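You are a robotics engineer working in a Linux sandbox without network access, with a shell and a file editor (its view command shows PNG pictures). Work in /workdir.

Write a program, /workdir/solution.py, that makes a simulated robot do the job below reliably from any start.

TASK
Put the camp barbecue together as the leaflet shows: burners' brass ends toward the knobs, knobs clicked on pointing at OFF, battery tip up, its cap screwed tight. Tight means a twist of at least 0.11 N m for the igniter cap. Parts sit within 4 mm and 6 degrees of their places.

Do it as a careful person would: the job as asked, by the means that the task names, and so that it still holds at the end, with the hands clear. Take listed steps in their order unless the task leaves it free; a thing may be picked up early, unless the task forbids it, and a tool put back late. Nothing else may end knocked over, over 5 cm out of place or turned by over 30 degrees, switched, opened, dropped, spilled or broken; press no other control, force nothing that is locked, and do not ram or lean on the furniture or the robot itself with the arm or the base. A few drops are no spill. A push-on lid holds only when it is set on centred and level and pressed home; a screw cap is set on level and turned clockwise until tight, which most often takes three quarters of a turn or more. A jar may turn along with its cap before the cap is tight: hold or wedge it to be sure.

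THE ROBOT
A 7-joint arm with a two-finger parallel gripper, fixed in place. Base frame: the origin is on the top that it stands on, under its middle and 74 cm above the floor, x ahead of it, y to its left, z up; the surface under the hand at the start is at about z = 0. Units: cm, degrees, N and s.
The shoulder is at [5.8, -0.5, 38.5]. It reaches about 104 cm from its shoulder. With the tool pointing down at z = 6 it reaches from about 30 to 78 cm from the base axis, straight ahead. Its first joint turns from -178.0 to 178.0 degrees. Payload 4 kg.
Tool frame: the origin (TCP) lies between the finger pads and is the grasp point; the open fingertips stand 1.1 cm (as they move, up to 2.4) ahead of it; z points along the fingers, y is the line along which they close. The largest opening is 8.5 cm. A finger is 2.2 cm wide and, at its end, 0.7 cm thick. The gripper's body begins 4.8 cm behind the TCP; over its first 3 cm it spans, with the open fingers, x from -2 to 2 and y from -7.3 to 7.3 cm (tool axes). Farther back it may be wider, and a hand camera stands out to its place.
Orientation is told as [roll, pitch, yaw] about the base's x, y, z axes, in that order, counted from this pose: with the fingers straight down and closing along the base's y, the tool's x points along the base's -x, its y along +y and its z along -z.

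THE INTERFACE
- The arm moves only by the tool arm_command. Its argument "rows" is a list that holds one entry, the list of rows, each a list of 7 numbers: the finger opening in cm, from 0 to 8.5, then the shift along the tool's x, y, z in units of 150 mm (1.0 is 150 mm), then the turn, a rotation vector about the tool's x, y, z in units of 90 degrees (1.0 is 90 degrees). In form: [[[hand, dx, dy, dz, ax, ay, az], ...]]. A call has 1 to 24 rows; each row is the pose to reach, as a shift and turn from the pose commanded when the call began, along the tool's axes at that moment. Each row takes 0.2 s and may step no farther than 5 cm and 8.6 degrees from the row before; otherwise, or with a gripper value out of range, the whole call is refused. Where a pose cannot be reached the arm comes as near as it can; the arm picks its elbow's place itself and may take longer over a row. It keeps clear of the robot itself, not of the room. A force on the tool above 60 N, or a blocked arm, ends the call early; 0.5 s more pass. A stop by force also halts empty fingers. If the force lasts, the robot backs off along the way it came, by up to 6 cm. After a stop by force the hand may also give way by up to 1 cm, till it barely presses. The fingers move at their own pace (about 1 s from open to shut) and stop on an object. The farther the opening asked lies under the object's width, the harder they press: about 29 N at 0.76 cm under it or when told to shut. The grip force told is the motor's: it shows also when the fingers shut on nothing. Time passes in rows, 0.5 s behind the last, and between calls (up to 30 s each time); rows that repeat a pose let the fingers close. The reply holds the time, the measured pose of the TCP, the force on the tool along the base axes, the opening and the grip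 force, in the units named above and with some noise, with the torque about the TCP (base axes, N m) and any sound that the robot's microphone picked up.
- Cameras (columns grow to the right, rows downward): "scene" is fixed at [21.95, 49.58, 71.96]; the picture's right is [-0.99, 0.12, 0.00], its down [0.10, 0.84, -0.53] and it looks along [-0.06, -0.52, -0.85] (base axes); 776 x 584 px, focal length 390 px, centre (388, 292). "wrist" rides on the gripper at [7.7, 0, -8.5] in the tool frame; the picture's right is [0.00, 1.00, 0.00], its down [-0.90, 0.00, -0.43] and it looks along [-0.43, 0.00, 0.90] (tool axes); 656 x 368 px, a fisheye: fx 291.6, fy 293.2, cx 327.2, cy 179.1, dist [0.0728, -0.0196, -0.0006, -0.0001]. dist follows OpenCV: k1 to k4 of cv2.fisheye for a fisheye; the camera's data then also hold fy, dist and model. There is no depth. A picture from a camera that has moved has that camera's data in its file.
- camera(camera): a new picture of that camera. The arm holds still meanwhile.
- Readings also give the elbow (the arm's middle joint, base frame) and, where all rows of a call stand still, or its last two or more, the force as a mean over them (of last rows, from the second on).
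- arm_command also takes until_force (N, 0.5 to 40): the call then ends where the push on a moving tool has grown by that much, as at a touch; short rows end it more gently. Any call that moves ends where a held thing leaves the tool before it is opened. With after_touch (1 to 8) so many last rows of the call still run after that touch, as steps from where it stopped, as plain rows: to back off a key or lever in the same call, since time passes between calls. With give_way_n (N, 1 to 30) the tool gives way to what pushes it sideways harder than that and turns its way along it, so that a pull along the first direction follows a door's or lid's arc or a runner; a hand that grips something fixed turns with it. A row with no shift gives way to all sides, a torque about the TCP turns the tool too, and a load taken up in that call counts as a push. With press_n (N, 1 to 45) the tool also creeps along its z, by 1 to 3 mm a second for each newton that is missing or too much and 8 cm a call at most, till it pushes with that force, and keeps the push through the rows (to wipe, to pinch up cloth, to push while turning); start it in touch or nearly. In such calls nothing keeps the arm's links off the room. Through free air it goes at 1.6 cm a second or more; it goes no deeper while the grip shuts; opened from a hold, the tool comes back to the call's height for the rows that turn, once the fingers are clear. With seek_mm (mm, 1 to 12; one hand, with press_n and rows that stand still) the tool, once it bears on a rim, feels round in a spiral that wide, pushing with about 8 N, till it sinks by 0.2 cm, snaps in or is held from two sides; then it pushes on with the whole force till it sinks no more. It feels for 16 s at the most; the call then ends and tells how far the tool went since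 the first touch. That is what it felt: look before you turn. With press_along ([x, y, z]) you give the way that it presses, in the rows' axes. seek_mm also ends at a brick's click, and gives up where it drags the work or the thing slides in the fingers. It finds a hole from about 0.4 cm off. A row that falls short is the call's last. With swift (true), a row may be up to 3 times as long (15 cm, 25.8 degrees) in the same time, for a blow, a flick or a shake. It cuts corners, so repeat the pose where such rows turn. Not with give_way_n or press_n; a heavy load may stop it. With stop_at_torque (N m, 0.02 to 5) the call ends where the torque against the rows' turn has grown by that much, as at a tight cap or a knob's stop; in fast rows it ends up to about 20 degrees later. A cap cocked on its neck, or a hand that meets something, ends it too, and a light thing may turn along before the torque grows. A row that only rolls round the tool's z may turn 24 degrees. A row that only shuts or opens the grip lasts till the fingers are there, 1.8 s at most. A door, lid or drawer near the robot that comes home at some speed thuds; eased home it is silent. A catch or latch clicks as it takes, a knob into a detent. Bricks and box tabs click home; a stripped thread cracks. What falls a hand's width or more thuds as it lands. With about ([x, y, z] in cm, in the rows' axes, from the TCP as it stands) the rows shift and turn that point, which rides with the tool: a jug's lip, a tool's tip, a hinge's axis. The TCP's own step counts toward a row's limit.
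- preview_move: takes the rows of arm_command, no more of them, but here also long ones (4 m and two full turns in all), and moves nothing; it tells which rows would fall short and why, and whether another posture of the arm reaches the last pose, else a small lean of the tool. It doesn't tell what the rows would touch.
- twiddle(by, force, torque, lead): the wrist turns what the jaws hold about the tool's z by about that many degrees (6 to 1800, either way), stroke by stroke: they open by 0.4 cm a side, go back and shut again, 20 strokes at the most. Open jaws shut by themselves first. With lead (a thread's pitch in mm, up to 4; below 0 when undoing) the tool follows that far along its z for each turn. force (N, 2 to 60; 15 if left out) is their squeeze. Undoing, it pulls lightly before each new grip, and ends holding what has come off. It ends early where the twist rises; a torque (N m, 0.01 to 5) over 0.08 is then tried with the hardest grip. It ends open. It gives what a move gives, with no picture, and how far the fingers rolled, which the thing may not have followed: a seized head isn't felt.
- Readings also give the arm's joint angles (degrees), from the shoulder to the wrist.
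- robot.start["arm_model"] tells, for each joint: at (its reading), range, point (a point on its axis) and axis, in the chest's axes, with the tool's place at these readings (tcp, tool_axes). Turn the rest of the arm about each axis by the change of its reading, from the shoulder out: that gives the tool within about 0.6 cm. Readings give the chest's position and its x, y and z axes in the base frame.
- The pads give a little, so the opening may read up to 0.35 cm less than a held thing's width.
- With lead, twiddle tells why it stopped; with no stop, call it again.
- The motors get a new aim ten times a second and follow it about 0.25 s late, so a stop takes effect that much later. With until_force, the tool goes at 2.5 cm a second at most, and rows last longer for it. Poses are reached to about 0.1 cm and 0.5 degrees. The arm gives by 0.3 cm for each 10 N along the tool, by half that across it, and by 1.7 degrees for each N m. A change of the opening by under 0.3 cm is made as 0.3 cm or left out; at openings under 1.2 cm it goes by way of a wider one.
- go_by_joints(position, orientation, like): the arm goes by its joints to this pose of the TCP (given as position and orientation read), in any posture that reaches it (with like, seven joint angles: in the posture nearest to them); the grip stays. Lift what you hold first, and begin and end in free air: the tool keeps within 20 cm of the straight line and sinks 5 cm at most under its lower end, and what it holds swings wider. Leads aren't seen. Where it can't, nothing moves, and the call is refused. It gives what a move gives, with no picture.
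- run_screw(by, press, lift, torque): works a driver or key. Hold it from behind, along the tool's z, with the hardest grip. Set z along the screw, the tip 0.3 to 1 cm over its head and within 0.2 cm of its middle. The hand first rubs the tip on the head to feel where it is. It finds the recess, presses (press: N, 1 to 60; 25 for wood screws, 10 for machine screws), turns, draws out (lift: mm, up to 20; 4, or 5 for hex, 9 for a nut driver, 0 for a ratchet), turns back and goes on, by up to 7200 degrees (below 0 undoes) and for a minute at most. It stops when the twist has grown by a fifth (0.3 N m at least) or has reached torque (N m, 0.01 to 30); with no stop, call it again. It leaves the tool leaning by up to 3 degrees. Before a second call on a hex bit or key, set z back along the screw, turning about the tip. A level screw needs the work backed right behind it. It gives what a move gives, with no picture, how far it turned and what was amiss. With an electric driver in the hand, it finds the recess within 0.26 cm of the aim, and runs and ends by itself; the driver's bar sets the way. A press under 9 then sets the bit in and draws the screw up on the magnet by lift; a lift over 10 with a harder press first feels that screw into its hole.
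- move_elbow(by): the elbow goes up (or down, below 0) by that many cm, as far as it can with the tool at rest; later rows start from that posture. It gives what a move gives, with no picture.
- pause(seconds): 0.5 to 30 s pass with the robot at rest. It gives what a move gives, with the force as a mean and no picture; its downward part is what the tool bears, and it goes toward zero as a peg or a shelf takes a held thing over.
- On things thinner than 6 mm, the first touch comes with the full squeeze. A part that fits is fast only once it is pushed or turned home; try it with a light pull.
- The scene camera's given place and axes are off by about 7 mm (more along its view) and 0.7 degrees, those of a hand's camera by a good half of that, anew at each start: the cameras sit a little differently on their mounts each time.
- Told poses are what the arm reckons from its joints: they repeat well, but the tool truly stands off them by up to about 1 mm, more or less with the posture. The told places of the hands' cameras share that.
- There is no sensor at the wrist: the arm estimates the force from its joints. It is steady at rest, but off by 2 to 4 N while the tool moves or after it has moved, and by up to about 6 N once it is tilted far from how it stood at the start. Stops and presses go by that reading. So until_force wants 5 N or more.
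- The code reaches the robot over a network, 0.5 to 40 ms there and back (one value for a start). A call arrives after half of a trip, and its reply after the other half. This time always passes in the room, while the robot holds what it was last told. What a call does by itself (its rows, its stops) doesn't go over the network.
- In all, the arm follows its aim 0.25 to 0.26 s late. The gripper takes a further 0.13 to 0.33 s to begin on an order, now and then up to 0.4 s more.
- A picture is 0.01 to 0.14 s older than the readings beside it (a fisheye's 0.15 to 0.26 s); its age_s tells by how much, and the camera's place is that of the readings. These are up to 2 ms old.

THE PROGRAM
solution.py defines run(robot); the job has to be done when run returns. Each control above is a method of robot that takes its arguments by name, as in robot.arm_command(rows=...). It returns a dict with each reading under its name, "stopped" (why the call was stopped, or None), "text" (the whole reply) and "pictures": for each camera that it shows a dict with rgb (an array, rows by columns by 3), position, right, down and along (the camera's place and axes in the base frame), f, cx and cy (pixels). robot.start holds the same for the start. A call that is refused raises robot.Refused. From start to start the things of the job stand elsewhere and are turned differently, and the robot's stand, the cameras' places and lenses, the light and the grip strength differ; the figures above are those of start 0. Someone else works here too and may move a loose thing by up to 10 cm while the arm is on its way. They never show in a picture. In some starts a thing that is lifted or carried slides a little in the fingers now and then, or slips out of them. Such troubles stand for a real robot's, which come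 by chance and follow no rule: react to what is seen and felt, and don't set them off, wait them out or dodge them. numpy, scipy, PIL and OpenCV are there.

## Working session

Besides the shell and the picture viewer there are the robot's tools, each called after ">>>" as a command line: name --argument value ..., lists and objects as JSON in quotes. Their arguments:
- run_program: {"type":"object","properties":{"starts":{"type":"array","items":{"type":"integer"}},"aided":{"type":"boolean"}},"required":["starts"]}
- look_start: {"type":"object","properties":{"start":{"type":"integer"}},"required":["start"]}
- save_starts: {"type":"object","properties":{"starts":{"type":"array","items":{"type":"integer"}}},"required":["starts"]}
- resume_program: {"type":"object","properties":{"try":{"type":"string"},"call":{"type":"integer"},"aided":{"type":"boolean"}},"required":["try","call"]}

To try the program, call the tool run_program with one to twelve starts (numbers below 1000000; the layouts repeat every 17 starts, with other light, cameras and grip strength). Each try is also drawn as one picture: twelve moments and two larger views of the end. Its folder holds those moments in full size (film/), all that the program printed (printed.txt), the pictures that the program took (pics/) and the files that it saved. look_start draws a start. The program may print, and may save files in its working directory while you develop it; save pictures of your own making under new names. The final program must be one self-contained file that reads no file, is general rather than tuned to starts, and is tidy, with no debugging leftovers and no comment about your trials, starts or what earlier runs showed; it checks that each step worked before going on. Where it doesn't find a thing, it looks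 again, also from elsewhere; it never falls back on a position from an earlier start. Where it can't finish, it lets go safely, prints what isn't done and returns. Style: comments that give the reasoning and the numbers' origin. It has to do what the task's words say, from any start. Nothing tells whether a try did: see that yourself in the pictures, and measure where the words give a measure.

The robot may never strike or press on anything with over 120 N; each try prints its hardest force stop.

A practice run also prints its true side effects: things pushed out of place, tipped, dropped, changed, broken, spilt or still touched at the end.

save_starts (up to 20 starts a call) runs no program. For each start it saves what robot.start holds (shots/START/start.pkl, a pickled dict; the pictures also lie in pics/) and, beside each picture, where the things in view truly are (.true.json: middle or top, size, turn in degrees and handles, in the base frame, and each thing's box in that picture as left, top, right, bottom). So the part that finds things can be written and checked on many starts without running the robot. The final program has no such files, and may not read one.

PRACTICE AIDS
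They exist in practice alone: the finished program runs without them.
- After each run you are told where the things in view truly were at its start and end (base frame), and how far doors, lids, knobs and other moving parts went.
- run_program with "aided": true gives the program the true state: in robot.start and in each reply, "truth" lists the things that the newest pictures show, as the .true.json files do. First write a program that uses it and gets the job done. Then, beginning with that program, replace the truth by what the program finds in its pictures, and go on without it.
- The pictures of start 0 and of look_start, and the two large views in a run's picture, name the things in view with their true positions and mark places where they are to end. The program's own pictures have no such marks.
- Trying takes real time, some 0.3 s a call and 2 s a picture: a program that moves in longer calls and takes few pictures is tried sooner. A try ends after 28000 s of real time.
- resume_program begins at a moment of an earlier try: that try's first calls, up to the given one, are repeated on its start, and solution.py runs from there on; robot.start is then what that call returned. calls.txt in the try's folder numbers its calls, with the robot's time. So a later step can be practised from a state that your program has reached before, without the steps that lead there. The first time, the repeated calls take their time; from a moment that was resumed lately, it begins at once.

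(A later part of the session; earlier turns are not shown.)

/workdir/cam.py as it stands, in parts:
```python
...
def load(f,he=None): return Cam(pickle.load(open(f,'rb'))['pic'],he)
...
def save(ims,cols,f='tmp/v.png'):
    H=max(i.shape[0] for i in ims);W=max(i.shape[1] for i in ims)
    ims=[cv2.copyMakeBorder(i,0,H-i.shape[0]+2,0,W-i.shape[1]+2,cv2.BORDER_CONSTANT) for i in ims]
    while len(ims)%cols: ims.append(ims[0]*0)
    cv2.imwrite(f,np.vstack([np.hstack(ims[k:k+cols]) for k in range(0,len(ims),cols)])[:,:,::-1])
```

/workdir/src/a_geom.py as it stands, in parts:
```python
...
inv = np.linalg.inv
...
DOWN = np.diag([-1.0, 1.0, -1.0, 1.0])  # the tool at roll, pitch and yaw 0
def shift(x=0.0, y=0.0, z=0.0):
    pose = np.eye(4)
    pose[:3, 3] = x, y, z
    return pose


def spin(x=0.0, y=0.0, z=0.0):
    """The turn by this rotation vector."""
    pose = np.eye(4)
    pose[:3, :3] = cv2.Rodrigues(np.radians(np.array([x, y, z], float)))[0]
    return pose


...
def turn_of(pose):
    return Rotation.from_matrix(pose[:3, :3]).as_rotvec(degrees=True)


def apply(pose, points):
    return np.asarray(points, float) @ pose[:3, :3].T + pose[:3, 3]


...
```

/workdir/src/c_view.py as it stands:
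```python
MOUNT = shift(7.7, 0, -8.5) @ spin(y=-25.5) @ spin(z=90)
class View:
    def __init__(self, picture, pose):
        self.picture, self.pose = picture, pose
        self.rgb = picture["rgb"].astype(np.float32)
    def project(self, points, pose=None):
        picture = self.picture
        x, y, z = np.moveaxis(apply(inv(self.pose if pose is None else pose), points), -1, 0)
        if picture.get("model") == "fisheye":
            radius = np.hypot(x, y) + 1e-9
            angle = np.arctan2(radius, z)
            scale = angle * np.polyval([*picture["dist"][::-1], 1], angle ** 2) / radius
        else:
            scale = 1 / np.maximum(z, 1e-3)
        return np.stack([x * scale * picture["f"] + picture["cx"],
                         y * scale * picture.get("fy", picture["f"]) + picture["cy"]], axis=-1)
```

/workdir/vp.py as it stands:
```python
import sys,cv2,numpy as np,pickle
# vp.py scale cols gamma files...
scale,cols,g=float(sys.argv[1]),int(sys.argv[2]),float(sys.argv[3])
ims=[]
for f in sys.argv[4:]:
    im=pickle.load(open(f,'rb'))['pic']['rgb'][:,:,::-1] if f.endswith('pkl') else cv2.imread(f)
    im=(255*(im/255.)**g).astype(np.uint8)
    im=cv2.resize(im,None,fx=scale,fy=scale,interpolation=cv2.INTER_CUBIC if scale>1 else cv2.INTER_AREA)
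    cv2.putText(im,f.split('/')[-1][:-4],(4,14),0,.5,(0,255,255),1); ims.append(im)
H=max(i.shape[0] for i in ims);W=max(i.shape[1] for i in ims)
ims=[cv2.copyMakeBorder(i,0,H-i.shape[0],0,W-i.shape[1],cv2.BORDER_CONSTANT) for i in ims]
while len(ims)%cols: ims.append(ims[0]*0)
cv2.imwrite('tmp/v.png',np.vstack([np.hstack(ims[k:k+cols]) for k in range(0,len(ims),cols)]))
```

>>> run_program --starts '[0,5,12,14,3,8]' --aided true

```text
start 0: the program ran to its end; ended at 58 s after 35 calls; force stops 0; side effects: none; picture: runs/019_start0/film.png
truly, at the start (base frame, cm): camp barbecue middle [46.3, -6.5, 5.5], turned 136.0 degrees; burner tube middle [36.9, 20.3, 0.8], turned 131.0 degrees; burner tube middle [45.3, 29.6, 0.8], turned -137.0 degrees; burner tube middle [34.8, 24.6, 0.8], turned 135.0 degrees; flame guard middle [28.4, 29.4, 1.1], turned 129.0 degrees; flame guard middle [22.5, 33.5, 1.1], turned 133.0 degrees; flame guard middle [9.0, 39.8, 1.1], turned -105.0 degrees; griddle plate middle [72.5, -13.8, 1.1], turned 135.0 degrees; grill grate middle [74.5, -27.3, 0.6], turned 129.0 degrees; grill grate middle [85.2, -40.3, 0.6], turned -105.0 degrees; igniter battery middle [25.0, 12.4, 2.5], turned 77.0 degrees; gas knob middle [70.0, -0.4, 1.4], turned 151.0 degrees; gas knob middle [62.5, 6.1, 1.4], turned 121.0 degrees; gas knob middle [58.5, 11.6, 1.4], turned 149.0 degrees; igniter cap middle [51.4, 17.7, 1.5], turned 66.0 degrees; battery block middle [30.1, 9.6, 1.1], turned 135.0 degrees
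truly, at the end (base frame, cm): camp barbecue middle [46.3, -6.5, 5.5], turned 136.0 degrees; burner tube middle [36.9, 20.3, 0.8], turned 131.0 degrees; burner tube middle [45.3, 29.6, 0.8], turned -137.0 degrees; burner tube middle [34.8, 24.6, 0.8], turned 135.0 degrees; flame guard middle [28.4, 29.4, 1.1], turned 129.0 degrees; flame guard middle [22.5, 33.5, 1.1], turned 133.0 degrees; flame guard middle [9.0, 39.8, 1.1], turned -105.0 degrees; griddle plate middle [72.5, -13.8, 1.1], turned 135.0 degrees; grill grate middle [74.5, -27.3, 0.6], turned 129.0 degrees; grill grate middle [85.2, -40.3, 0.6], turned -105.0 degrees; igniter battery middle [25.0, 12.4, 2.5], turned 77.0 degrees; gas knob middle [70.0, -0.4, 1.4], turned 151.0 degrees; gas knob middle [62.5, 6.1, 1.4], turned 121.0 degrees; gas knob middle [58.5, 11.6, 1.4], turned 149.0 degrees; igniter cap middle [51.4, 17.7, 1.5], turned 66.0 degrees; battery block middle [30.1, 9.6, 1.1], turned 135.0 degrees
s0 18.0 [-0.05  0.   -0.01] [  -0.   27.   15.  112.  -10.   43. -113.] [ -11.   26.    0.  111.   -0.   42. -123.]
s1 22.9 [ 0.02  0.06 -0.04] [-17.  29.  -7.  98.   4.  54. -36.] [-13.  28.   0.  98.  -0.  54. -31.]
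s2 30.5 [-0.04  0.04  0.  ] [-42.  32. -54. 113.  34.  52. 106.] [ -4.  21.   0. 115.  -0.  44. 140.]
s3 35.1 [-0.03  0.    0.03] [-22.  35. -26. 105.  21.  45.  32.] [ -5.  32.   0. 106.  -0.  42.  51.]
s4 40.7 [-0.06 -0.   -0.08] [-20.  68. -24.  21.  24.  64.  57.] [-16.  66.   0.  22.  -0.  62.  62.]
s5 43.8 [-0.07 -0.03 -0.07] [-17.  54. -24.  44.  21.  75.  46.] [-9. 52.  0. 45. -0. 73. 55.]
s6 47.2 [-0.03  0.    0.01] [-10.  36. -28.  80.  17.  68.  27.] [ 6. 33.  0. 80. -0. 66. 40.]
s7 50.7 [-0.03 -0.05 -0.03] [ 11.  23. -33. 103.  14.  58.  -4.] [ 35.  20.   0. 104.  -0.  57.  11.]
s8 54.3 [-0.04 -0.01  0.04] [ 48.  27. -33.  96.  17.  61. -41.] [ 71.  24.   0.  97.  -0.  59. -25.]
s9 58.2 [-0.08  0.05  0.01] [  1.   1. -26. 133.   0.  46.  19.] [ 27.   0.   0. 133.  -0.  47.  19.]

start 5: the program ran to its end; ended at 62 s after 36 calls; force stops 0; side effects: none; picture: runs/019_start5/film.png
truly, at the start (base frame, cm): camp barbecue middle [39.6, -6.0, 5.5], turned 134.0 degrees; burner tube middle [35.9, 19.3, 0.8], turned 131.0 degrees; burner tube middle [31.5, 22.2, 0.8], turned 132.0 degrees; burner tube middle [26.7, 24.8, 0.8], turned 139.0 degrees; flame guard middle [20.5, 27.5, 1.1], turned 142.0 degrees; flame guard middle [5.8, 29.7, 1.1], turned 130.0 degrees; flame guard middle [4.5, 45.3, 1.1], turned -20.0 degrees; griddle plate middle [66.8, -12.9, 1.1], turned 141.0 degrees; grill grate middle [74.6, -23.5, 0.6], turned 144.0 degrees; grill grate middle [86.2, -40.9, 0.6], turned -177.0 degrees; igniter battery middle [14.1, 0.0, 2.5], turned 59.0 degrees; gas knob middle [63.1, -0.1, 1.4], turned 170.0 degrees; gas knob middle [54.1, 9.4, 1.4], turned 89.0 degrees; gas knob middle [48.6, 14.8, 1.4], turned 32.0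 degrees; igniter cap middle [46.1, 19.8, 1.5], turned -46.0 degrees; battery block middle [23.0, 9.6, 1.1], turned 135.0 degrees
truly, at the end (base frame, cm): camp barbecue middle [39.6, -6.0, 5.5], turned 134.0 degrees; burner tube middle [35.9, 19.3, 0.8], turned 131.0 degrees; burner tube middle [31.5, 22.2, 0.8], turned 132.0 degrees; burner tube middle [26.7, 24.8, 0.8], turned 139.0 degrees; flame guard middle [20.5, 27.5, 1.1], turned 142.0 degrees; flame guard middle [5.8, 29.7, 1.1], turned 130.0 degrees; flame guard middle [4.5, 45.3, 1.1], turned -20.0 degrees; griddle plate middle [66.8, -12.9, 1.1], turned 141.0 degrees; grill grate middle [74.6, -23.5, 0.6], turned 144.0 degrees; grill grate middle [86.2, -40.9, 0.6], turned -177.0 degrees; igniter battery middle [14.1, 0.0, 2.5], turned 59.0 degrees; gas knob middle [63.1, -0.1, 1.4], turned 170.0 degrees; gas knob middle [54.1, 9.4, 1.4], turned 89.0 degrees; gas knob middle [48.6, 14.8, 1.4], turned 32.0 degrees; igniter cap middle [46.1, 19.8, 1.5], turned -46.0 degrees; battery block middle [23.0, 9.6, 1.1], turned 135.0 degrees
s0 21.5 [-0.02 -0.01 -0.01] [ 27.  26.  53. 125. -31.  43. -90.] [ -13.   20.    0.  123.    0.   37. -123.]
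s1 26.3 [-0.03 -0.02 -0.01] [  9.  22.  31. 111. -15.  50. -17.] [-14.  21.   0. 111.   0.  48. -32.]
s2 33.9 [ 0.01 -0.02  0.03] [-12.  15. -10. 126.   4.  40. 134.] [ -4.  14.   0. 126.   0.  39. 138.]
s3 38.5 [-0.01 -0.04  0.  ] [  3.  26.  11. 118.  -8.  37.  57.] [ -5.  26.   0. 118.   0.  36.  49.]
s4 44.3 [ 0.01 -0.02 -0.05] [-16.  60.  13.  30. -13.  70.  66.] [-19.  60.   0.  30.  -0.  70.  63.]
s5 47.5 [ 0.05 -0.04 -0.01] [ -6.  50.  12.  49. -10.  82.  60.] [-11.  50.   0.  49.   0.  81.  55.]
s6 50.9 [ 0.03 -0.01 -0.04] [15. 26. 13. 94. -6. 61. 43.] [ 7. 26.  0. 94.  0. 61. 37.]
s7 54.5 [ 0.04 -0.05  0.  ] [ 47.  15.   7. 111.  -2.  55.   5.] [ 41.  15.   0. 110.   0.  55.   3.]
s8 58.1 [-0.03 -0.06 -0.03] [ 78.  24.   1.  97.  -0.  59. -33.] [ 78.  24.   0.  97.   0.  59. -34.]
s9 62.1 [ 0.03 -0.06 -0.02] [ 47.   2.   9. 133.  -0.  55.   6.] [ 39.   2.   0. 133.   0.  55.   5.]

start 12: the program ran to its end; ended at 63 s after 37 calls; force stops 0; side effects: none; picture: runs/019_start12/film.png
truly, at the start (base frame, cm): camp barbecue middle [41.1, -4.9, 5.5], turned 137.0 degrees; burner tube middle [32.6, 17.2, 0.8], turned 134.0 degrees; burner tube middle [31.8, 22.9, 0.8], turned 138.0 degrees; burner tube middle [28.2, 27.7, 0.8], turned 122.0 degrees; flame guard middle [22.6, 32.0, 1.1], turned 137.0 degrees; flame guard middle [13.0, 35.7, 1.1], turned 138.0 degrees; flame guard middle [4.7, 44.7, 1.1], turned -49.0 degrees; griddle plate middle [67.1, -13.2, 1.1], turned 134.0 degrees; grill grate middle [73.8, -22.1, 0.6], turned 135.0 degrees; grill grate middle [80.1, -39.6, 0.6], turned 101.0 degrees; igniter battery middle [18.4, -6.1, 2.5], turned -68.0 degrees; gas knob middle [63.8, -2.6, 1.4], turned 114.0 degrees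; gas knob middle [57.9, 2.7, 1.4], turned 149.0 degrees; gas knob middle [49.4, 12.6, 1.4], turned 46.0 degrees; igniter cap middle [55.1, 10.2, 1.5], turned 114.0 degrees
truly, at the end (base frame, cm): camp barbecue middle [41.1, -4.9, 5.5], turned 137.0 degrees; burner tube middle [32.6, 17.2, 0.8], turned 134.0 degrees; burner tube middle [31.8, 22.9, 0.8], turned 138.0 degrees; burner tube middle [28.2, 27.7, 0.8], turned 122.0 degrees; flame guard middle [22.6, 32.0, 1.1], turned 137.0 degrees; flame guard middle [13.0, 35.7, 1.1], turned 138.0 degrees; flame guard middle [4.7, 44.7, 1.1], turned -49.0 degrees; griddle plate middle [67.1, -13.2, 1.1], turned 134.0 degrees; grill grate middle [73.8, -22.1, 0.6], turned 135.0 degrees; grill grate middle [80.1, -39.6, 0.6], turned 101.0 degrees; igniter battery middle [18.4, -6.1, 2.5], turned -68.0 degrees; gas knob middle [63.8, -2.6, 1.4], turned 114.0 degrees; gas knob middle [57.9, 2.7, 1.4], turned 149.0 degrees; gas knob middle [49.4, 12.6, 1.4], turned 46.0 degrees; igniter cap middle [55.1, 10.2, 1.5], turned 114.0 degrees; battery block middle [23.0, 9.5, 1.1], turned 135.0 degrees
s0 21.7 [-0.03 -0.05  0.02] [ 22.  25.  43. 122. -25.  42. -95.] [ -10.   21.    0.  121.    0.   38. -123.]
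s1 26.5 [ 0.02  0.08 -0.04] [  5.  23.  22. 109. -10.  50. -20.] [-12.  22.   0. 108.   0.  49. -31.]
s2 34.0 [0.01 0.03 0.  ] [-18.  17. -20. 124.   9.  40. 130.] [ -2.  16.   0. 124.   0.  40. 139.]
s3 38.6 [ 0.05  0.03 -0.01] [ -0.  27.   4. 116.  -3.  37.  53.] [ -3.  27.   0. 116.   0.  37.  50.]
s4 44.9 [ 0.06  0.06 -0.04] [-15.  65.   4.  19.  -4.  76.  63.] [-16.  65.   0.  21.  -0.  75.  63.]
s5 48.1 [ 0.03  0.02 -0.  ] [-6. 52.  5. 44. -4. 84. 57.] [-8. 52.  0. 44.  0. 84. 55.]
s6 51.5 [-0.    0.02 -0.02] [11. 27.  3. 91. -2. 62. 40.] [ 9. 27.  0. 91. -0. 62. 38.]
s7 55.1 [-0.01 -0.01 -0.02] [ 39.  16.  -4. 109.   1.  55.   4.] [ 42.  15.   0. 110.  -0.  55.   5.]
s8 58.7 [ 0.03 -0.03  0.01] [ 72.  24.  -9.  98.   4.  59. -36.] [ 79.  23.   0.  98.  -0.  59. -32.]
s9 62.9 [-0.02 -0.03 -0.02] [ 40.  -6.   2. 139.   0.  47.   9.] [ 37.  -5.   0. 138.  -0.  47.  10.]

start 14: the program ran to its end; ended at 58 s after 35 calls; force stops 0; side effects: none; picture: runs/019_start14/film.png
truly, at the start (base frame, cm): camp barbecue middle [38.9, -6.2, 5.5], turned 135.0 degrees; burner tube middle [33.9, 17.8, 0.8], turned 138.0 degrees; burner tube middle [33.0, 23.8, 0.8], turned 135.0 degrees; burner tube middle [27.4, 27.6, 0.8], turned 128.0 degrees; flame guard middle [19.2, 28.6, 1.1], turned 135.0 degrees; flame guard middle [15.4, 35.2, 1.1], turned 129.0 degrees; flame guard middle [-0.2, 37.8, 1.1], turned 80.0 degrees; griddle plate middle [66.5, -11.1, 1.1], turned 136.0 degrees; grill grate middle [69.5, -27.5, 0.6], turned 141.0 degrees; grill grate middle [90.0, -35.1, 0.6], turned -155.0 degrees; igniter battery middle [16.8, -8.1, 2.5], turned -163.0 degrees; gas knob middle [57.4, 0.2, 1.4], turned -104.0 degrees; gas knob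 middle [56.1, 10.9, 1.4], turned -135.0 degrees; gas knob middle [52.5, 15.3, 1.4], turned 52.0 degrees; igniter cap middle [45.7, 14.5, 1.5], turned 145.0 degrees; battery block middle [23.0, 9.6, 1.1], turned 135.0 degrees
truly, at the end (base frame, cm): camp barbecue middle [38.9, -6.2, 5.5], turned 135.0 degrees; burner tube middle [33.9, 17.8, 0.8], turned 138.0 degrees; burner tube middle [33.0, 23.8, 0.8], turned 135.0 degrees; burner tube middle [27.4, 27.6, 0.8], turned 128.0 degrees; flame guard middle [19.2, 28.6, 1.1], turned 135.0 degrees; flame guard middle [15.4, 35.2, 1.1], turned 129.0 degrees; flame guard middle [-0.2, 37.8, 1.1], turned 80.0 degrees; griddle plate middle [66.5, -11.1, 1.1], turned 136.0 degrees; grill grate middle [69.5, -27.5, 0.6], turned 141.0 degrees; grill grate middle [90.0, -35.1, 0.6], turned -155.0 degrees; igniter battery middle [16.8, -8.1, 2.5], turned -163.0 degrees; gas knob middle [57.4, 0.2, 1.4], turned -104.0 degrees; gas knob middle [56.1, 10.9, 1.4], turned -135.0 degrees; gas knob middle [52.5, 15.3, 1.4], turned 52.0 degrees; igniter cap middle [45.7, 14.5, 1.5], turned 145.0 degrees; battery block middle [23.0, 9.6, 1.1], turned 135.0 degrees
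s0 17.5 [-0.01 -0.04  0.06] [ -16.   19.   -3.  124.    1.   37. -123.] [ -13.   19.    0.  124.   -0.   37. -122.]
s1 22.4 [ 0.   -0.02 -0.  ] [-32.  22. -24. 111.  12.  49. -42.] [-15.  20.   0. 112.  -0.  48. -30.]
s2 29.9 [-0.04  0.04  0.02] [-57.  33. -73. 126.  41.  52.  94.] [ -5.  14.   0. 127.  -0.  39. 140.]
s3 34.5 [-0.05 -0.02 -0.  ] [-34.  31. -40. 118.  31.  40.  19.] [ -5.  25.   0. 119.   0.  35.  50.]
s4 40.1 [-0.08 -0.03  0.05] [-27.  62. -36.  32.  35.  71.  52.] [-18.  59.   0.  33.  -0.  68.  63.]
s5 43.4 [ 0.01  0.02 -0.02] [-24.  53. -39.  51.  30.  84.  40.] [-11.  49.   0.  51.   0.  80.  56.]
s6 46.8 [ 0.   -0.02 -0.05] [-22.  32. -44.  94.  24.  64.  16.] [ 7. 25.  0. 95. -0. 60. 38.]
s7 50.4 [-0.01 -0.04 -0.01] [  4.  20. -49. 111.  18.  56. -17.] [ 42.  14.   0. 112.  -0.  54.   3.]
s8 53.9 [-0.02 -0.02  0.01] [ 49.  29. -45.  98.  23.  62. -56.] [ 79.  22.   0.  99.  -0.  58. -34.]
s9 57.9 [ 0.04 -0.   -0.03] [ -7.   2. -47. 133.   2.  55.   3.] [ 39.   0.   0. 134.   0.  55.   6.]

start 3: the program ran to its end; ended at 47 s after 33 calls; force stops 0; side effects: none; picture: runs/019_start3/film.png
truly, at the start (base frame, cm): camp barbecue middle [47.1, 1.8, 5.5], turned 135.0 degrees; burner tube middle [39.9, 24.1, 0.8], turned 133.0 degrees; burner tube middle [37.7, 28.8, 0.8], turned 134.0 degrees; burner tube middle [30.8, 29.6, 0.8], turned 145.0 degrees; flame guard middle [21.9, 31.7, 1.1], turned 144.0 degrees; flame guard middle [6.8, 40.5, 1.1], turned 14.0 degrees; flame guard middle [17.7, 55.1, 1.1], turned 59.0 degrees; griddle plate middle [67.9, -10.4, 1.1], turned 132.0 degrees; grill grate middle [78.6, -23.6, 0.6], turned 134.0 degrees; grill grate middle [94.8, -29.7, 0.6], turned -19.0 degrees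; igniter battery middle [26.5, 10.5, 2.5], turned 179.0 degrees; gas knob middle [69.4, 5.5, 1.4], turned 152.0 degrees; gas knob middle [63.4, 14.8, 1.4], turned 18.0 degrees; gas knob middle [55.6, 17.0, 1.4], turned 130.0 degrees; igniter cap middle [48.6, 23.7, 1.5], turned 124.0 degrees; leaflet middle [53.9, -41.7, 13.3], turned 138.0 degrees
truly, at the end (base frame, cm): camp barbecue middle [47.1, 1.8, 5.5], turned 135.0 degrees; burner tube middle [39.9, 24.1, 0.8], turned 133.0 degrees; burner tube middle [37.7, 28.8, 0.8], turned 134.0 degrees; burner tube middle [30.8, 29.6, 0.8], turned 145.0 degrees; flame guard middle [21.9, 31.7, 1.1], turned 144.0 degrees; flame guard middle [6.8, 40.5, 1.1], turned 14.0 degrees; flame guard middle [17.7, 55.1, 1.1], turned 59.0 degrees; griddle plate middle [67.9, -10.4, 1.1], turned 132.0 degrees; grill grate middle [78.6, -23.6, 0.6], turned 134.0 degrees; grill grate middle [94.8, -29.7, 0.6], turned -19.0 degrees; igniter battery middle [26.5, 10.5, 2.5], turned 179.0 degrees; gas knob middle [69.4, 5.5, 1.4], turned 152.0 degrees; gas knob middle [63.4, 14.8, 1.4], turned 18.0 degrees; gas knob middle [55.6, 17.0, 1.4], turned 130.0 degrees; igniter cap middle [48.6, 23.7, 1.5], turned 124.0 degrees; battery block middle [30.0, 16.6, 1.1], turned 135.0 degrees
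s0 7.3 [-0.05 -0.04  0.01] [  -8.   27.  -12.  111.    8.   43. -143.] [   1.   26.    0.  111.   -0.   42. -136.]
s1 12.1 [ 0.   -0.07 -0.02] [-26.  33. -36.  98.  22.  57. -64.] [ -2.  28.   0.  99.  -0.  53. -43.]
s2 19.5 [ 0.01  0.04 -0.03] [-38.  52. -81. 111.  55.  70.  72.] [  8.  23.   0. 113.  -0.  45. 127.]
s3 24.3 [-0.04  0.02  0.04] [-27.  46. -55. 102.  45.  56.  -1.] [  6.  33.   0. 104.  -0.  43.  39.]
s4 29.5 [-0.05  0.02 -0.03] [-21.  68. -52.  30.  54.  64.  41.] [-11.  62.   0.  31.  -0.  57.  56.]
s5 32.6 [-0.04 -0.06  0.02] [-18.  60. -54.  44.  48.  81.  29.] [-3. 52.  0. 45. -0. 73. 48.]
s6 36.0 [-0.01 -0.02 -0.04] [-13.  49. -58.  73.  41.  79.   2.] [14. 37.  0. 75. -0. 69. 31.]
s7 39.5 [-0.05 -0.03 -0.02] [  9.  40. -59.  90.  36.  71. -29.] [43. 27.  0. 91. -0. 61.  2.]
s8 43.2 [-0.03  0.02 -0.02] [ 45.  45. -54.  77.  36.  75. -54.] [ 72.  34.   0.  79.  -0.  67. -27.]
s9 47.3 [-0.1  -0.01 -0.01] [-16.  22. -73. 123.  27.  53. -27.] [ 41.   8.   0. 125.  -0.  47.   4.]

start 8: the program ran to its end; ended at 56 s after 35 calls; force stops 0; side effects: none; picture: runs/019_start8/film.png
truly, at the start (base frame, cm): camp barbecue middle [44.4, 5.8, 5.5], turned 133.0 degrees; burner tube middle [37.8, 28.6, 0.8], turned 136.0 degrees; burner tube middle [33.2, 31.2, 0.8], turned 137.0 degrees; burner tube middle [28.4, 35.5, 0.8], turned -26.0 degrees; flame guard middle [24.4, 42.2, 1.1], turned 134.0 degrees; flame guard middle [14.1, 42.4, 1.1], turned 133.0 degrees; flame guard middle [6.7, 52.9, 1.1], turned 165.0 degrees; griddle plate middle [66.0, -6.8, 1.1], turned 131.0 degrees; grill grate middle [79.8, -14.1, 0.6], turned 134.0 degrees; grill grate middle [88.4, -27.6, 0.6], turned 171.0 degrees; igniter battery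 middle [21.5, 21.6, 2.5], turned 34.0 degrees; gas knob middle [68.3, 11.1, 1.4], turned 145.0 degrees; gas knob middle [61.2, 14.9, 1.4], turned 126.0 degrees; gas knob middle [55.5, 19.9, 1.4], turned -72.0 degrees; igniter cap middle [48.1, 30.4, 1.5], turned 23.0 degrees; battery block middle [26.5, 20.2, 1.1], turned 135.0 degrees
truly, at the end (base frame, cm): camp barbecue middle [44.4, 5.8, 5.5], turned 133.0 degrees; burner tube middle [37.8, 28.6, 0.8], turned 136.0 degrees; burner tube middle [33.2, 31.2, 0.8], turned 137.0 degrees; burner tube middle [28.4, 35.5, 0.8], turned -26.0 degrees; flame guard middle [24.4, 42.2, 1.1], turned 134.0 degrees; flame guard middle [14.1, 42.4, 1.1], turned 133.0 degrees; flame guard middle [6.7, 52.9, 1.1], turned 165.0 degrees; griddle plate middle [66.0, -6.8, 1.1], turned 131.0 degrees; grill grate middle [79.8, -14.1, 0.6], turned 134.0 degrees; grill grate middle [88.4, -27.6, 0.6], turned 171.0 degrees; igniter battery middle [21.5, 21.6, 2.5], turned 34.0 degrees; gas knob middle [68.3, 11.1, 1.4], turned 145.0 degrees; gas knob middle [61.2, 14.9, 1.4], turned 126.0 degrees; gas knob middle [55.5, 19.9, 1.4], turned -72.0 degrees; igniter cap middle [48.1, 30.4, 1.5], turned 23.0 degrees; battery block middle [26.5, 20.2, 1.1], turned 135.0 degrees
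s0 15.4 [ 0.01 -0.04 -0.  ] [  50.   35.   63.  117.  -41.   52. -102.] [   7.   24.    0.  116.    0.   40. -144.]
s1 20.2 [-0.01 -0.01 -0.01] [ 32.  28.  41. 105. -22.  55. -28.] [  3.  25.   0. 104.   0.  51. -50.]
s2 27.5 [0.02 0.02 0.02] [ 12.  21.  -4. 115.   2.  44. 116.] [ 15.  21.   0. 116.   0.  43. 118.]
s3 32.3 [-0.03  0.03  0.03] [ 24.  31.  17. 108. -13.  42.  44.] [ 12.  31.   0. 108.  -0.  41.  31.]
s4 37.9 [-0.01  0.02 -0.01] [ -7.  66.  19.  18. -18.  77.  56.] [-10.  66.   0.  18.  -0.  76.  53.]
s5 41.1 [ 0.02 -0.05  0.  ] [  4.  57.  18.  34. -15.  90.  49.] [-1. 57.  0. 34. -0. 89. 44.]
s6 44.5 [-0.04 -0.01 -0.04] [ 30.  35.  19.  78. -12.  68.  34.] [18. 35.  0. 78.  0. 68. 25.]
s7 48.0 [-0.03 -0.07 -0.02] [ 60.  30.  19.  88. -10.  64.   4.] [48. 29.  0. 88.  0. 63. -5.]
s8 51.8 [-0.02 -0.04  0.01] [ 84.  40.  17.  68. -12.  73. -24.] [ 75.  40.   0.  68.  -0.  72. -32.]
s9 55.8 [0.   0.01 0.  ] [ 68.  10.  21. 122.  -5.  48.  -2.] [ 50.  10.   0. 122.   0.  48.  -7.]
```

```bash
cd /workdir; python vp.py 0.8 3 1 runs/019_start14/s?.pkl runs/019_start5/s9.pkl runs/019_start3/s4.pkl
```

```text
(no output)
```

View /workdir/tmp/v.png

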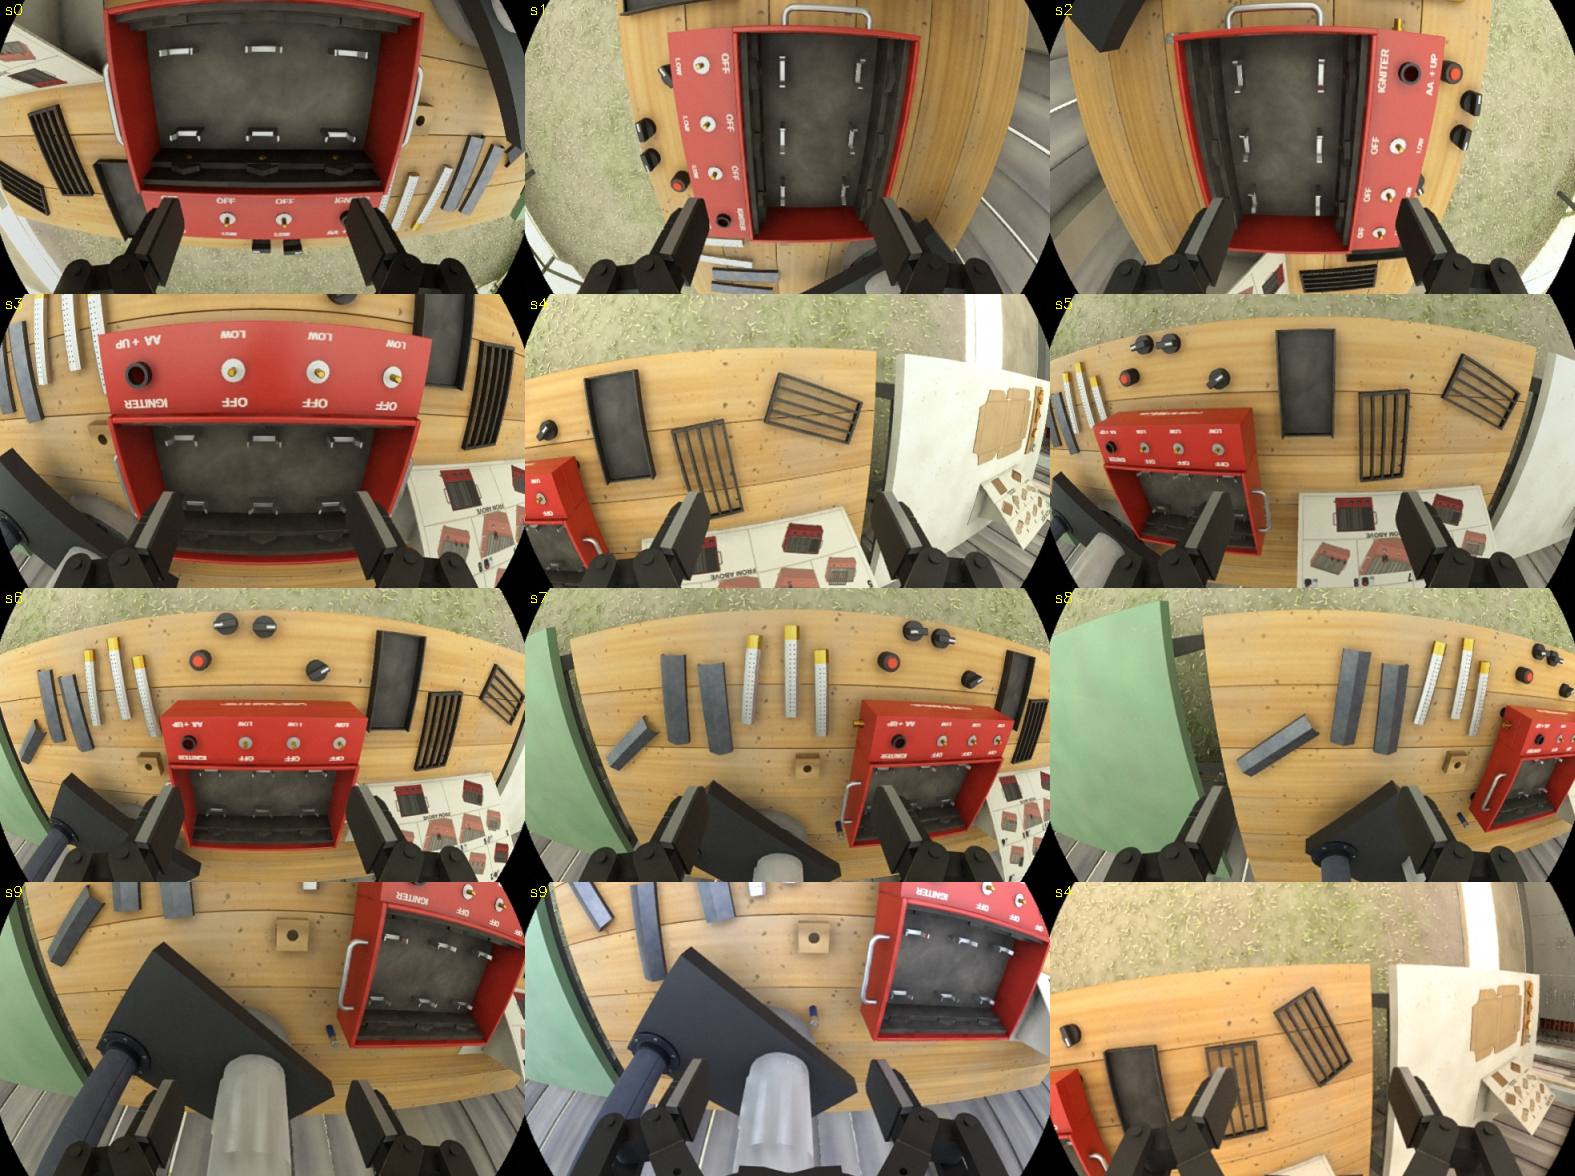

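```bash
cd /workdir; cat > /tmp/t.py <<'E'
exec(open('/workdir/src/a_geom.py').read())
import pickle
np.set_printoptions(precision=2,suppress=True)
for i in range(17):
    s=pickle.load(open(f'shots/{i}/start.pkl','rb')); p=s['pictures']['wrist']
    T=shift(*s['position'])@spin(*Rotation.from_euler('xyz',s['orientation'],degrees=True).as_rotvec(degrees=True))@DOWN
    C=np.eye(4); C[:3]=np.c_[p['right'],p['down'],p['along'],p['position']]
    M=inv(T)@C
    print(i,M[:3,3],turn_of(inv(spin(y=-25.5)@spin(z=90))@M),p['f'],p['cx'],p['cy'],p['dist'],p['rgb'].shape)
E
python /tmp/t.py; python -c "
import pickle
for i in (0,5): print(pickle.load(open(f'/workdir/shots/{i}/start.pkl','rb'))['text'][:600])"
```

```text
0 [ 7.72 -0.14 -8.57] [0.13 0.06 0.06] 291.6 327.2 179.1 [ 0.07 -0.02 -0.   -0.  ] (368, 656, 3)
1 [ 7.6  -0.13 -8.39] [ 0.02 -0.   -0.01] 291.6 327.2 179.1 [ 0.07 -0.02 -0.   -0.  ] (368, 656, 3)
2 [ 7.56 -0.12 -8.55] [ 0.06 -0.   -0.01] 291.6 327.2 179.1 [ 0.07 -0.02 -0.   -0.  ] (368, 656, 3)
3 [ 7.88 -0.11 -8.56] [ 0.08  0.07 -0.06] 291.6 327.2 179.1 [ 0.07 -0.02 -0.   -0.  ] (368, 656, 3)
4 [ 7.8   0.03 -8.53] [-0.06  0.1   0.01] 291.6 327.2 179.1 [ 0.07 -0.02 -0.   -0.  ] (368, 656, 3)
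5 [ 7.73  0.13 -8.55] [ 0.06 -0.01 -0.06] 291.6 327.2 179.1 [ 0.07 -0.02 -0.   -0.  ] (368, 656, 3)
6 [ 7.77 -0.17 -8.55] [-0.07  0.05  0.13] 291.6 327.2 179.1 [ 0.07 -0.02 -0.   -0.  ] (368, 656, 3)
7 [ 7.63 -0.15 -8.54] [-0.01  0.08  0.05] 291.6 327.2 179.1 [ 0.07 -0.02 -0.   -0.  ] (368, 656, 3)
8 [ 7.86 -0.03 -8.57] [0.03 0.03 0.02] 291.6 327.2 179.1 [ 0.07 -0.02 -0.   -0.  ] (368, 656, 3)
9 [ 7.56 -0.1  -8.56] [ 0.12 -0.01 -0.08] 291.6 327.2 179.1 [ 0.07 -0.02 -0.   -0.  ] (368, 656, 3)
10 [ 7.55 -0.06 -8.55] [ 0.04 -0.02 -0.02] 291.6 327.2 179.1 [ 0.07 -0.02 -0.   -0.  ] (368, 656, 3)
11 [ 7.77  0.1  -8.51] [-0.02  0.05  0.02] 291.6 327.2 179.1 [ 0.07 -0.02 -0.   -0.  ] (368, 656, 3)
12 [ 7.53 -0.01 -8.58] [ 0.01  0.08 -0.01] 291.6 327.2 179.1 [ 0.07 -0.02 -0.   -0.  ] (368, 656, 3)
13 [ 7.55  0.05 -8.53] [ 0.03 -0.02  0.02] 291.6 327.2 179.1 [ 0.07 -0.02 -0.   -0.  ] (368, 656, 3)
14 [ 7.66 -0.16 -8.57] [ 0.01 -0.01  0.02] 291.6 327.2 179.1 [ 0.07 -0.02 -0.   -0.  ] (368, 656, 3)
15 [ 7.66 -0.14 -8.54] [ 0.08 -0.05  0.02] 291.6 327.2 179.1 [ 0.07 -0.02 -0.   -0.  ] (368, 656, 3)
16 [ 7.54 -0.06 -8.52] [ 0.11 -0.    0.04] 291.6 327.2 179.1 [ 0.07 -0.02 -0.   -0.  ] (368, 656, 3)
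t: 0.0
position: [49.75, 7.51, 38.06]
orientation: [0.0, -0.1, 0.0]
wrist_force: [0.0, 0.0, 0.0]
torque: [0.0, 0.0, 0.0]
width: 8.52
grip_force: 0.0
joint angles: [-24.0, 28.4, -52.8, 85.7, 22.9, 77.1, 149.4]
elbow: [23.61, -8.7, 75.7]
chest position: [0.01, -0.01, 38.48]
chest axes: [[1.0, 0.0002, 0.0], [-0.0002, 1.0, 0.0], [0.0, 0.0, 1.0]]
t: 0.0
position: [48.43, 29.9, 30.28]
orientation: [0.0, 0.0, 0.0]
wrist_force: [0.0, 0.0, 0.0]
torque: [0.0, 0.0, 0.0]
width: 8.53
grip_force: 0.1
joint angles: [27.5, 34.0, -12.6, 79.8, 7.6, 67.0, 139.0]
elbow: [26.99, 10.4, 73.41]
chest position: [-0.01, -0.0, 38.47]
chest axes: [[1.0, 0.0002, 0.0], [-0.0002, 1.0, 0.0], [0.0, 0.0, 1.0]]
```

```bash
cd /workdir; cat > /tmp/t.py <<'E'
exec(open('/workdir/src/a_geom.py').read()+open('/workdir/src/c_view.py').read())
import pickle,glob
np.set_printoptions(precision=2,suppress=True,linewidth=170)
def wood(rgb):
    r,g,b=np.moveaxis(np.log(rgb[::4,::4]+8.),-1,0)
    m=(r-g>.1)&(r-g<.45)&(g-b>.2)&(g-b<.9)&(g>4.2)
    return np.median(np.log(rgb[::4,::4]+8.)[m],axis=0),m.mean()
def ft(L): return np.array([L[1],L[0]-L[1],L[1]-L[2]])
for d in sorted(glob.glob('runs/019_*')):
    S={};W=[]
    for i in range(10):
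        D=pickle.load(open(f'{d}/s{i}.pkl','rb')); v=View(D['pic'],D['T']@MOUNT); w,fr=wood(v.rgb); W.append(ft(w))
        for t in D['truth']:
            P=shift(*t['centre'][:2])@spin(z=t['yaw'])
            for name,tag,p in [('burner tube','tube',(0,2,1.6)),('burner tube','brass',(0,-6.3,1.6)),('flame guard','guardL',(1.1,0,1.5)),('flame guard','guardL',(-1.1,0,1.5)),('griddle plate','grid',(0,0,.4)),('gas knob','knob',(0,-.7,2)),('igniter cap','btn',(0,0,3)),('camp barbecue','red',(6.5,-9.5,9.7)),('camp barbecue','floor',(4.5,3.6,2.5)),('igniter battery','blue',(0,0,1.5)),('igniter battery','btop',(0,0,4))]:
                if t['name']==name:
                    q=apply(P,p); u=v.project(q).round().astype(int)
                    if 150<u[0]<500 and 10<u[1]<(215 if tag[:2] not in('bl','bt') else 250) and (i>3 or tag in('red','floor')): S.setdefault(tag,[]).append(ft(np.log(v.rgb[u[1],u[0]]+8)-w))
    W=np.array(W); print(d,'wood',W.min(0),W.max(0))
    print('  '.join(f'{k}{np.median(x,axis=0)}' for k,x in sorted(S.items())))
E
python /tmp/t.py
python - <<'E'
import pickle,cv2,numpy as np,sys
sys.path.insert(0,'/workdir')
from cam import save,gam
exec(open('/workdir/src/a_geom.py').read()+open('/workdir/src/c_view.py').read())
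import glob
ims=[]
for d in sorted(glob.glob('/workdir/runs/019_*')):
  for i,name in((9,'igniter battery'),(7,'igniter battery'),(6,'gas knob'),(6,'igniter cap')):
    D=pickle.load(open(f'{d}/s{i}.pkl','rb')); v=View(D['pic'],D['T']@MOUNT)
    t=[t for t in D['truth'] if t['name']==name]
    if not t: ims.append(np.zeros((10,10,3),np.uint8)); continue
    u=v.project(t[0]['centre']).astype(int); im=cv2.copyMakeBorder(D['pic']['rgb'],30,30,30,30,0)
    ims.append(cv2.resize(im[u[1]+6:u[1]+54,u[0]+6:u[0]+54],None,fx=4,fy=4,interpolation=cv2.INTER_CUBIC))
save(ims,8,'/workdir/tmp/v.png')
E
```

```text
runs/019_start0 wood [4.93 0.17 0.29] [5.24 0.19 0.36]
blue[-1.   -0.2  -0.66]  brass[ 0.27 -0.13  0.26]  btn[-0.42  0.58 -0.06]  btop[-0.23 -0.02 -0.05]  floor[-0.48 -0.16 -0.29]  grid[-0.75 -0.17 -0.32]  guardL[-0.54 -0.23 -0.42]  knob[-0.56 -0.18 -0.36]  red[-0.7   0.73 -0.26]  tube[ 0.22 -0.2  -0.34]
runs/019_start12 wood [5.11 0.2  0.34] [5.26 0.23 0.42]
blue[-0.51 -0.05 -0.3 ]  brass[ 0.19 -0.07  0.43]  btn[-0.48  0.6  -0.05]  btop[-0.05 -0.17 -0.32]  floor[-0.51 -0.15 -0.3 ]  grid[-0.78 -0.16 -0.33]  guardL[-0.46 -0.23 -0.42]  knob[-0.64 -0.17 -0.37]  red[-0.69  0.72 -0.28]  tube[ 0.19 -0.19 -0.35]
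runs/019_start14 wood [4.93 0.17 0.37] [5.2  0.22 0.47]
blue[-1.29 -0.36 -0.85]  brass[ 0.28 -0.11  0.3 ]  btn[-0.49  0.6  -0.05]  btop[-0.41 -0.04 -0.19]  floor[-0.5  -0.15 -0.29]  grid[-0.65 -0.17 -0.32]  guardL[-0.5  -0.23 -0.41]  knob[-0.63 -0.18 -0.36]  red[-0.66  0.7  -0.26]  tube[ 0.23 -0.2  -0.36]
runs/019_start3 wood [4.93 0.24 0.41] [5.21 0.28 0.46]
blue[-0.62 -0.07 -0.43]  brass[0.11 0.   0.53]  btn[-0.53  0.67 -0.02]  btop[ 0.01 -0.16 -0.31]  floor[-0.58 -0.16 -0.28]  grid[-0.92 -0.15 -0.31]  guardL[-0.57 -0.22 -0.42]  knob[-0.69 -0.16 -0.36]  red[-0.68  0.7  -0.27]  tube[ 0.12 -0.2  -0.37]
runs/019_start5 wood [5.15 0.16 0.26] [5.33 0.19 0.33]
blue[-0.9  -0.18 -0.64]  brass[ 0.26 -0.12  0.41]  btn[-0.4   0.55 -0.05]  btop[-0.24 -0.21 -0.33]  floor[-0.44 -0.17 -0.3 ]  grid[-0.63 -0.18 -0.32]  guardL[-0.48 -0.24 -0.43]  knob[-0.53 -0.19 -0.35]  red[-0.57  0.67 -0.28]  tube[ 0.22 -0.21 -0.34]
runs/019_start8 wood [5.12 0.17 0.32] [5.35 0.24 0.41]
blue[-1.04 -0.21 -0.78]  brass[ 0.09 -0.02  0.49]  btn[-0.38  0.45 -0.09]  btop[ 0.2  -0.16 -0.29]  floor[-0.48 -0.14 -0.25]  grid[-0.82 -0.13 -0.31]  guardL[-0.57 -0.18 -0.38]  knob[-0.64 -0.1  -0.34]  red[-0.64  0.69 -0.23]  tube[ 0.05 -0.19 -0.33]
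```

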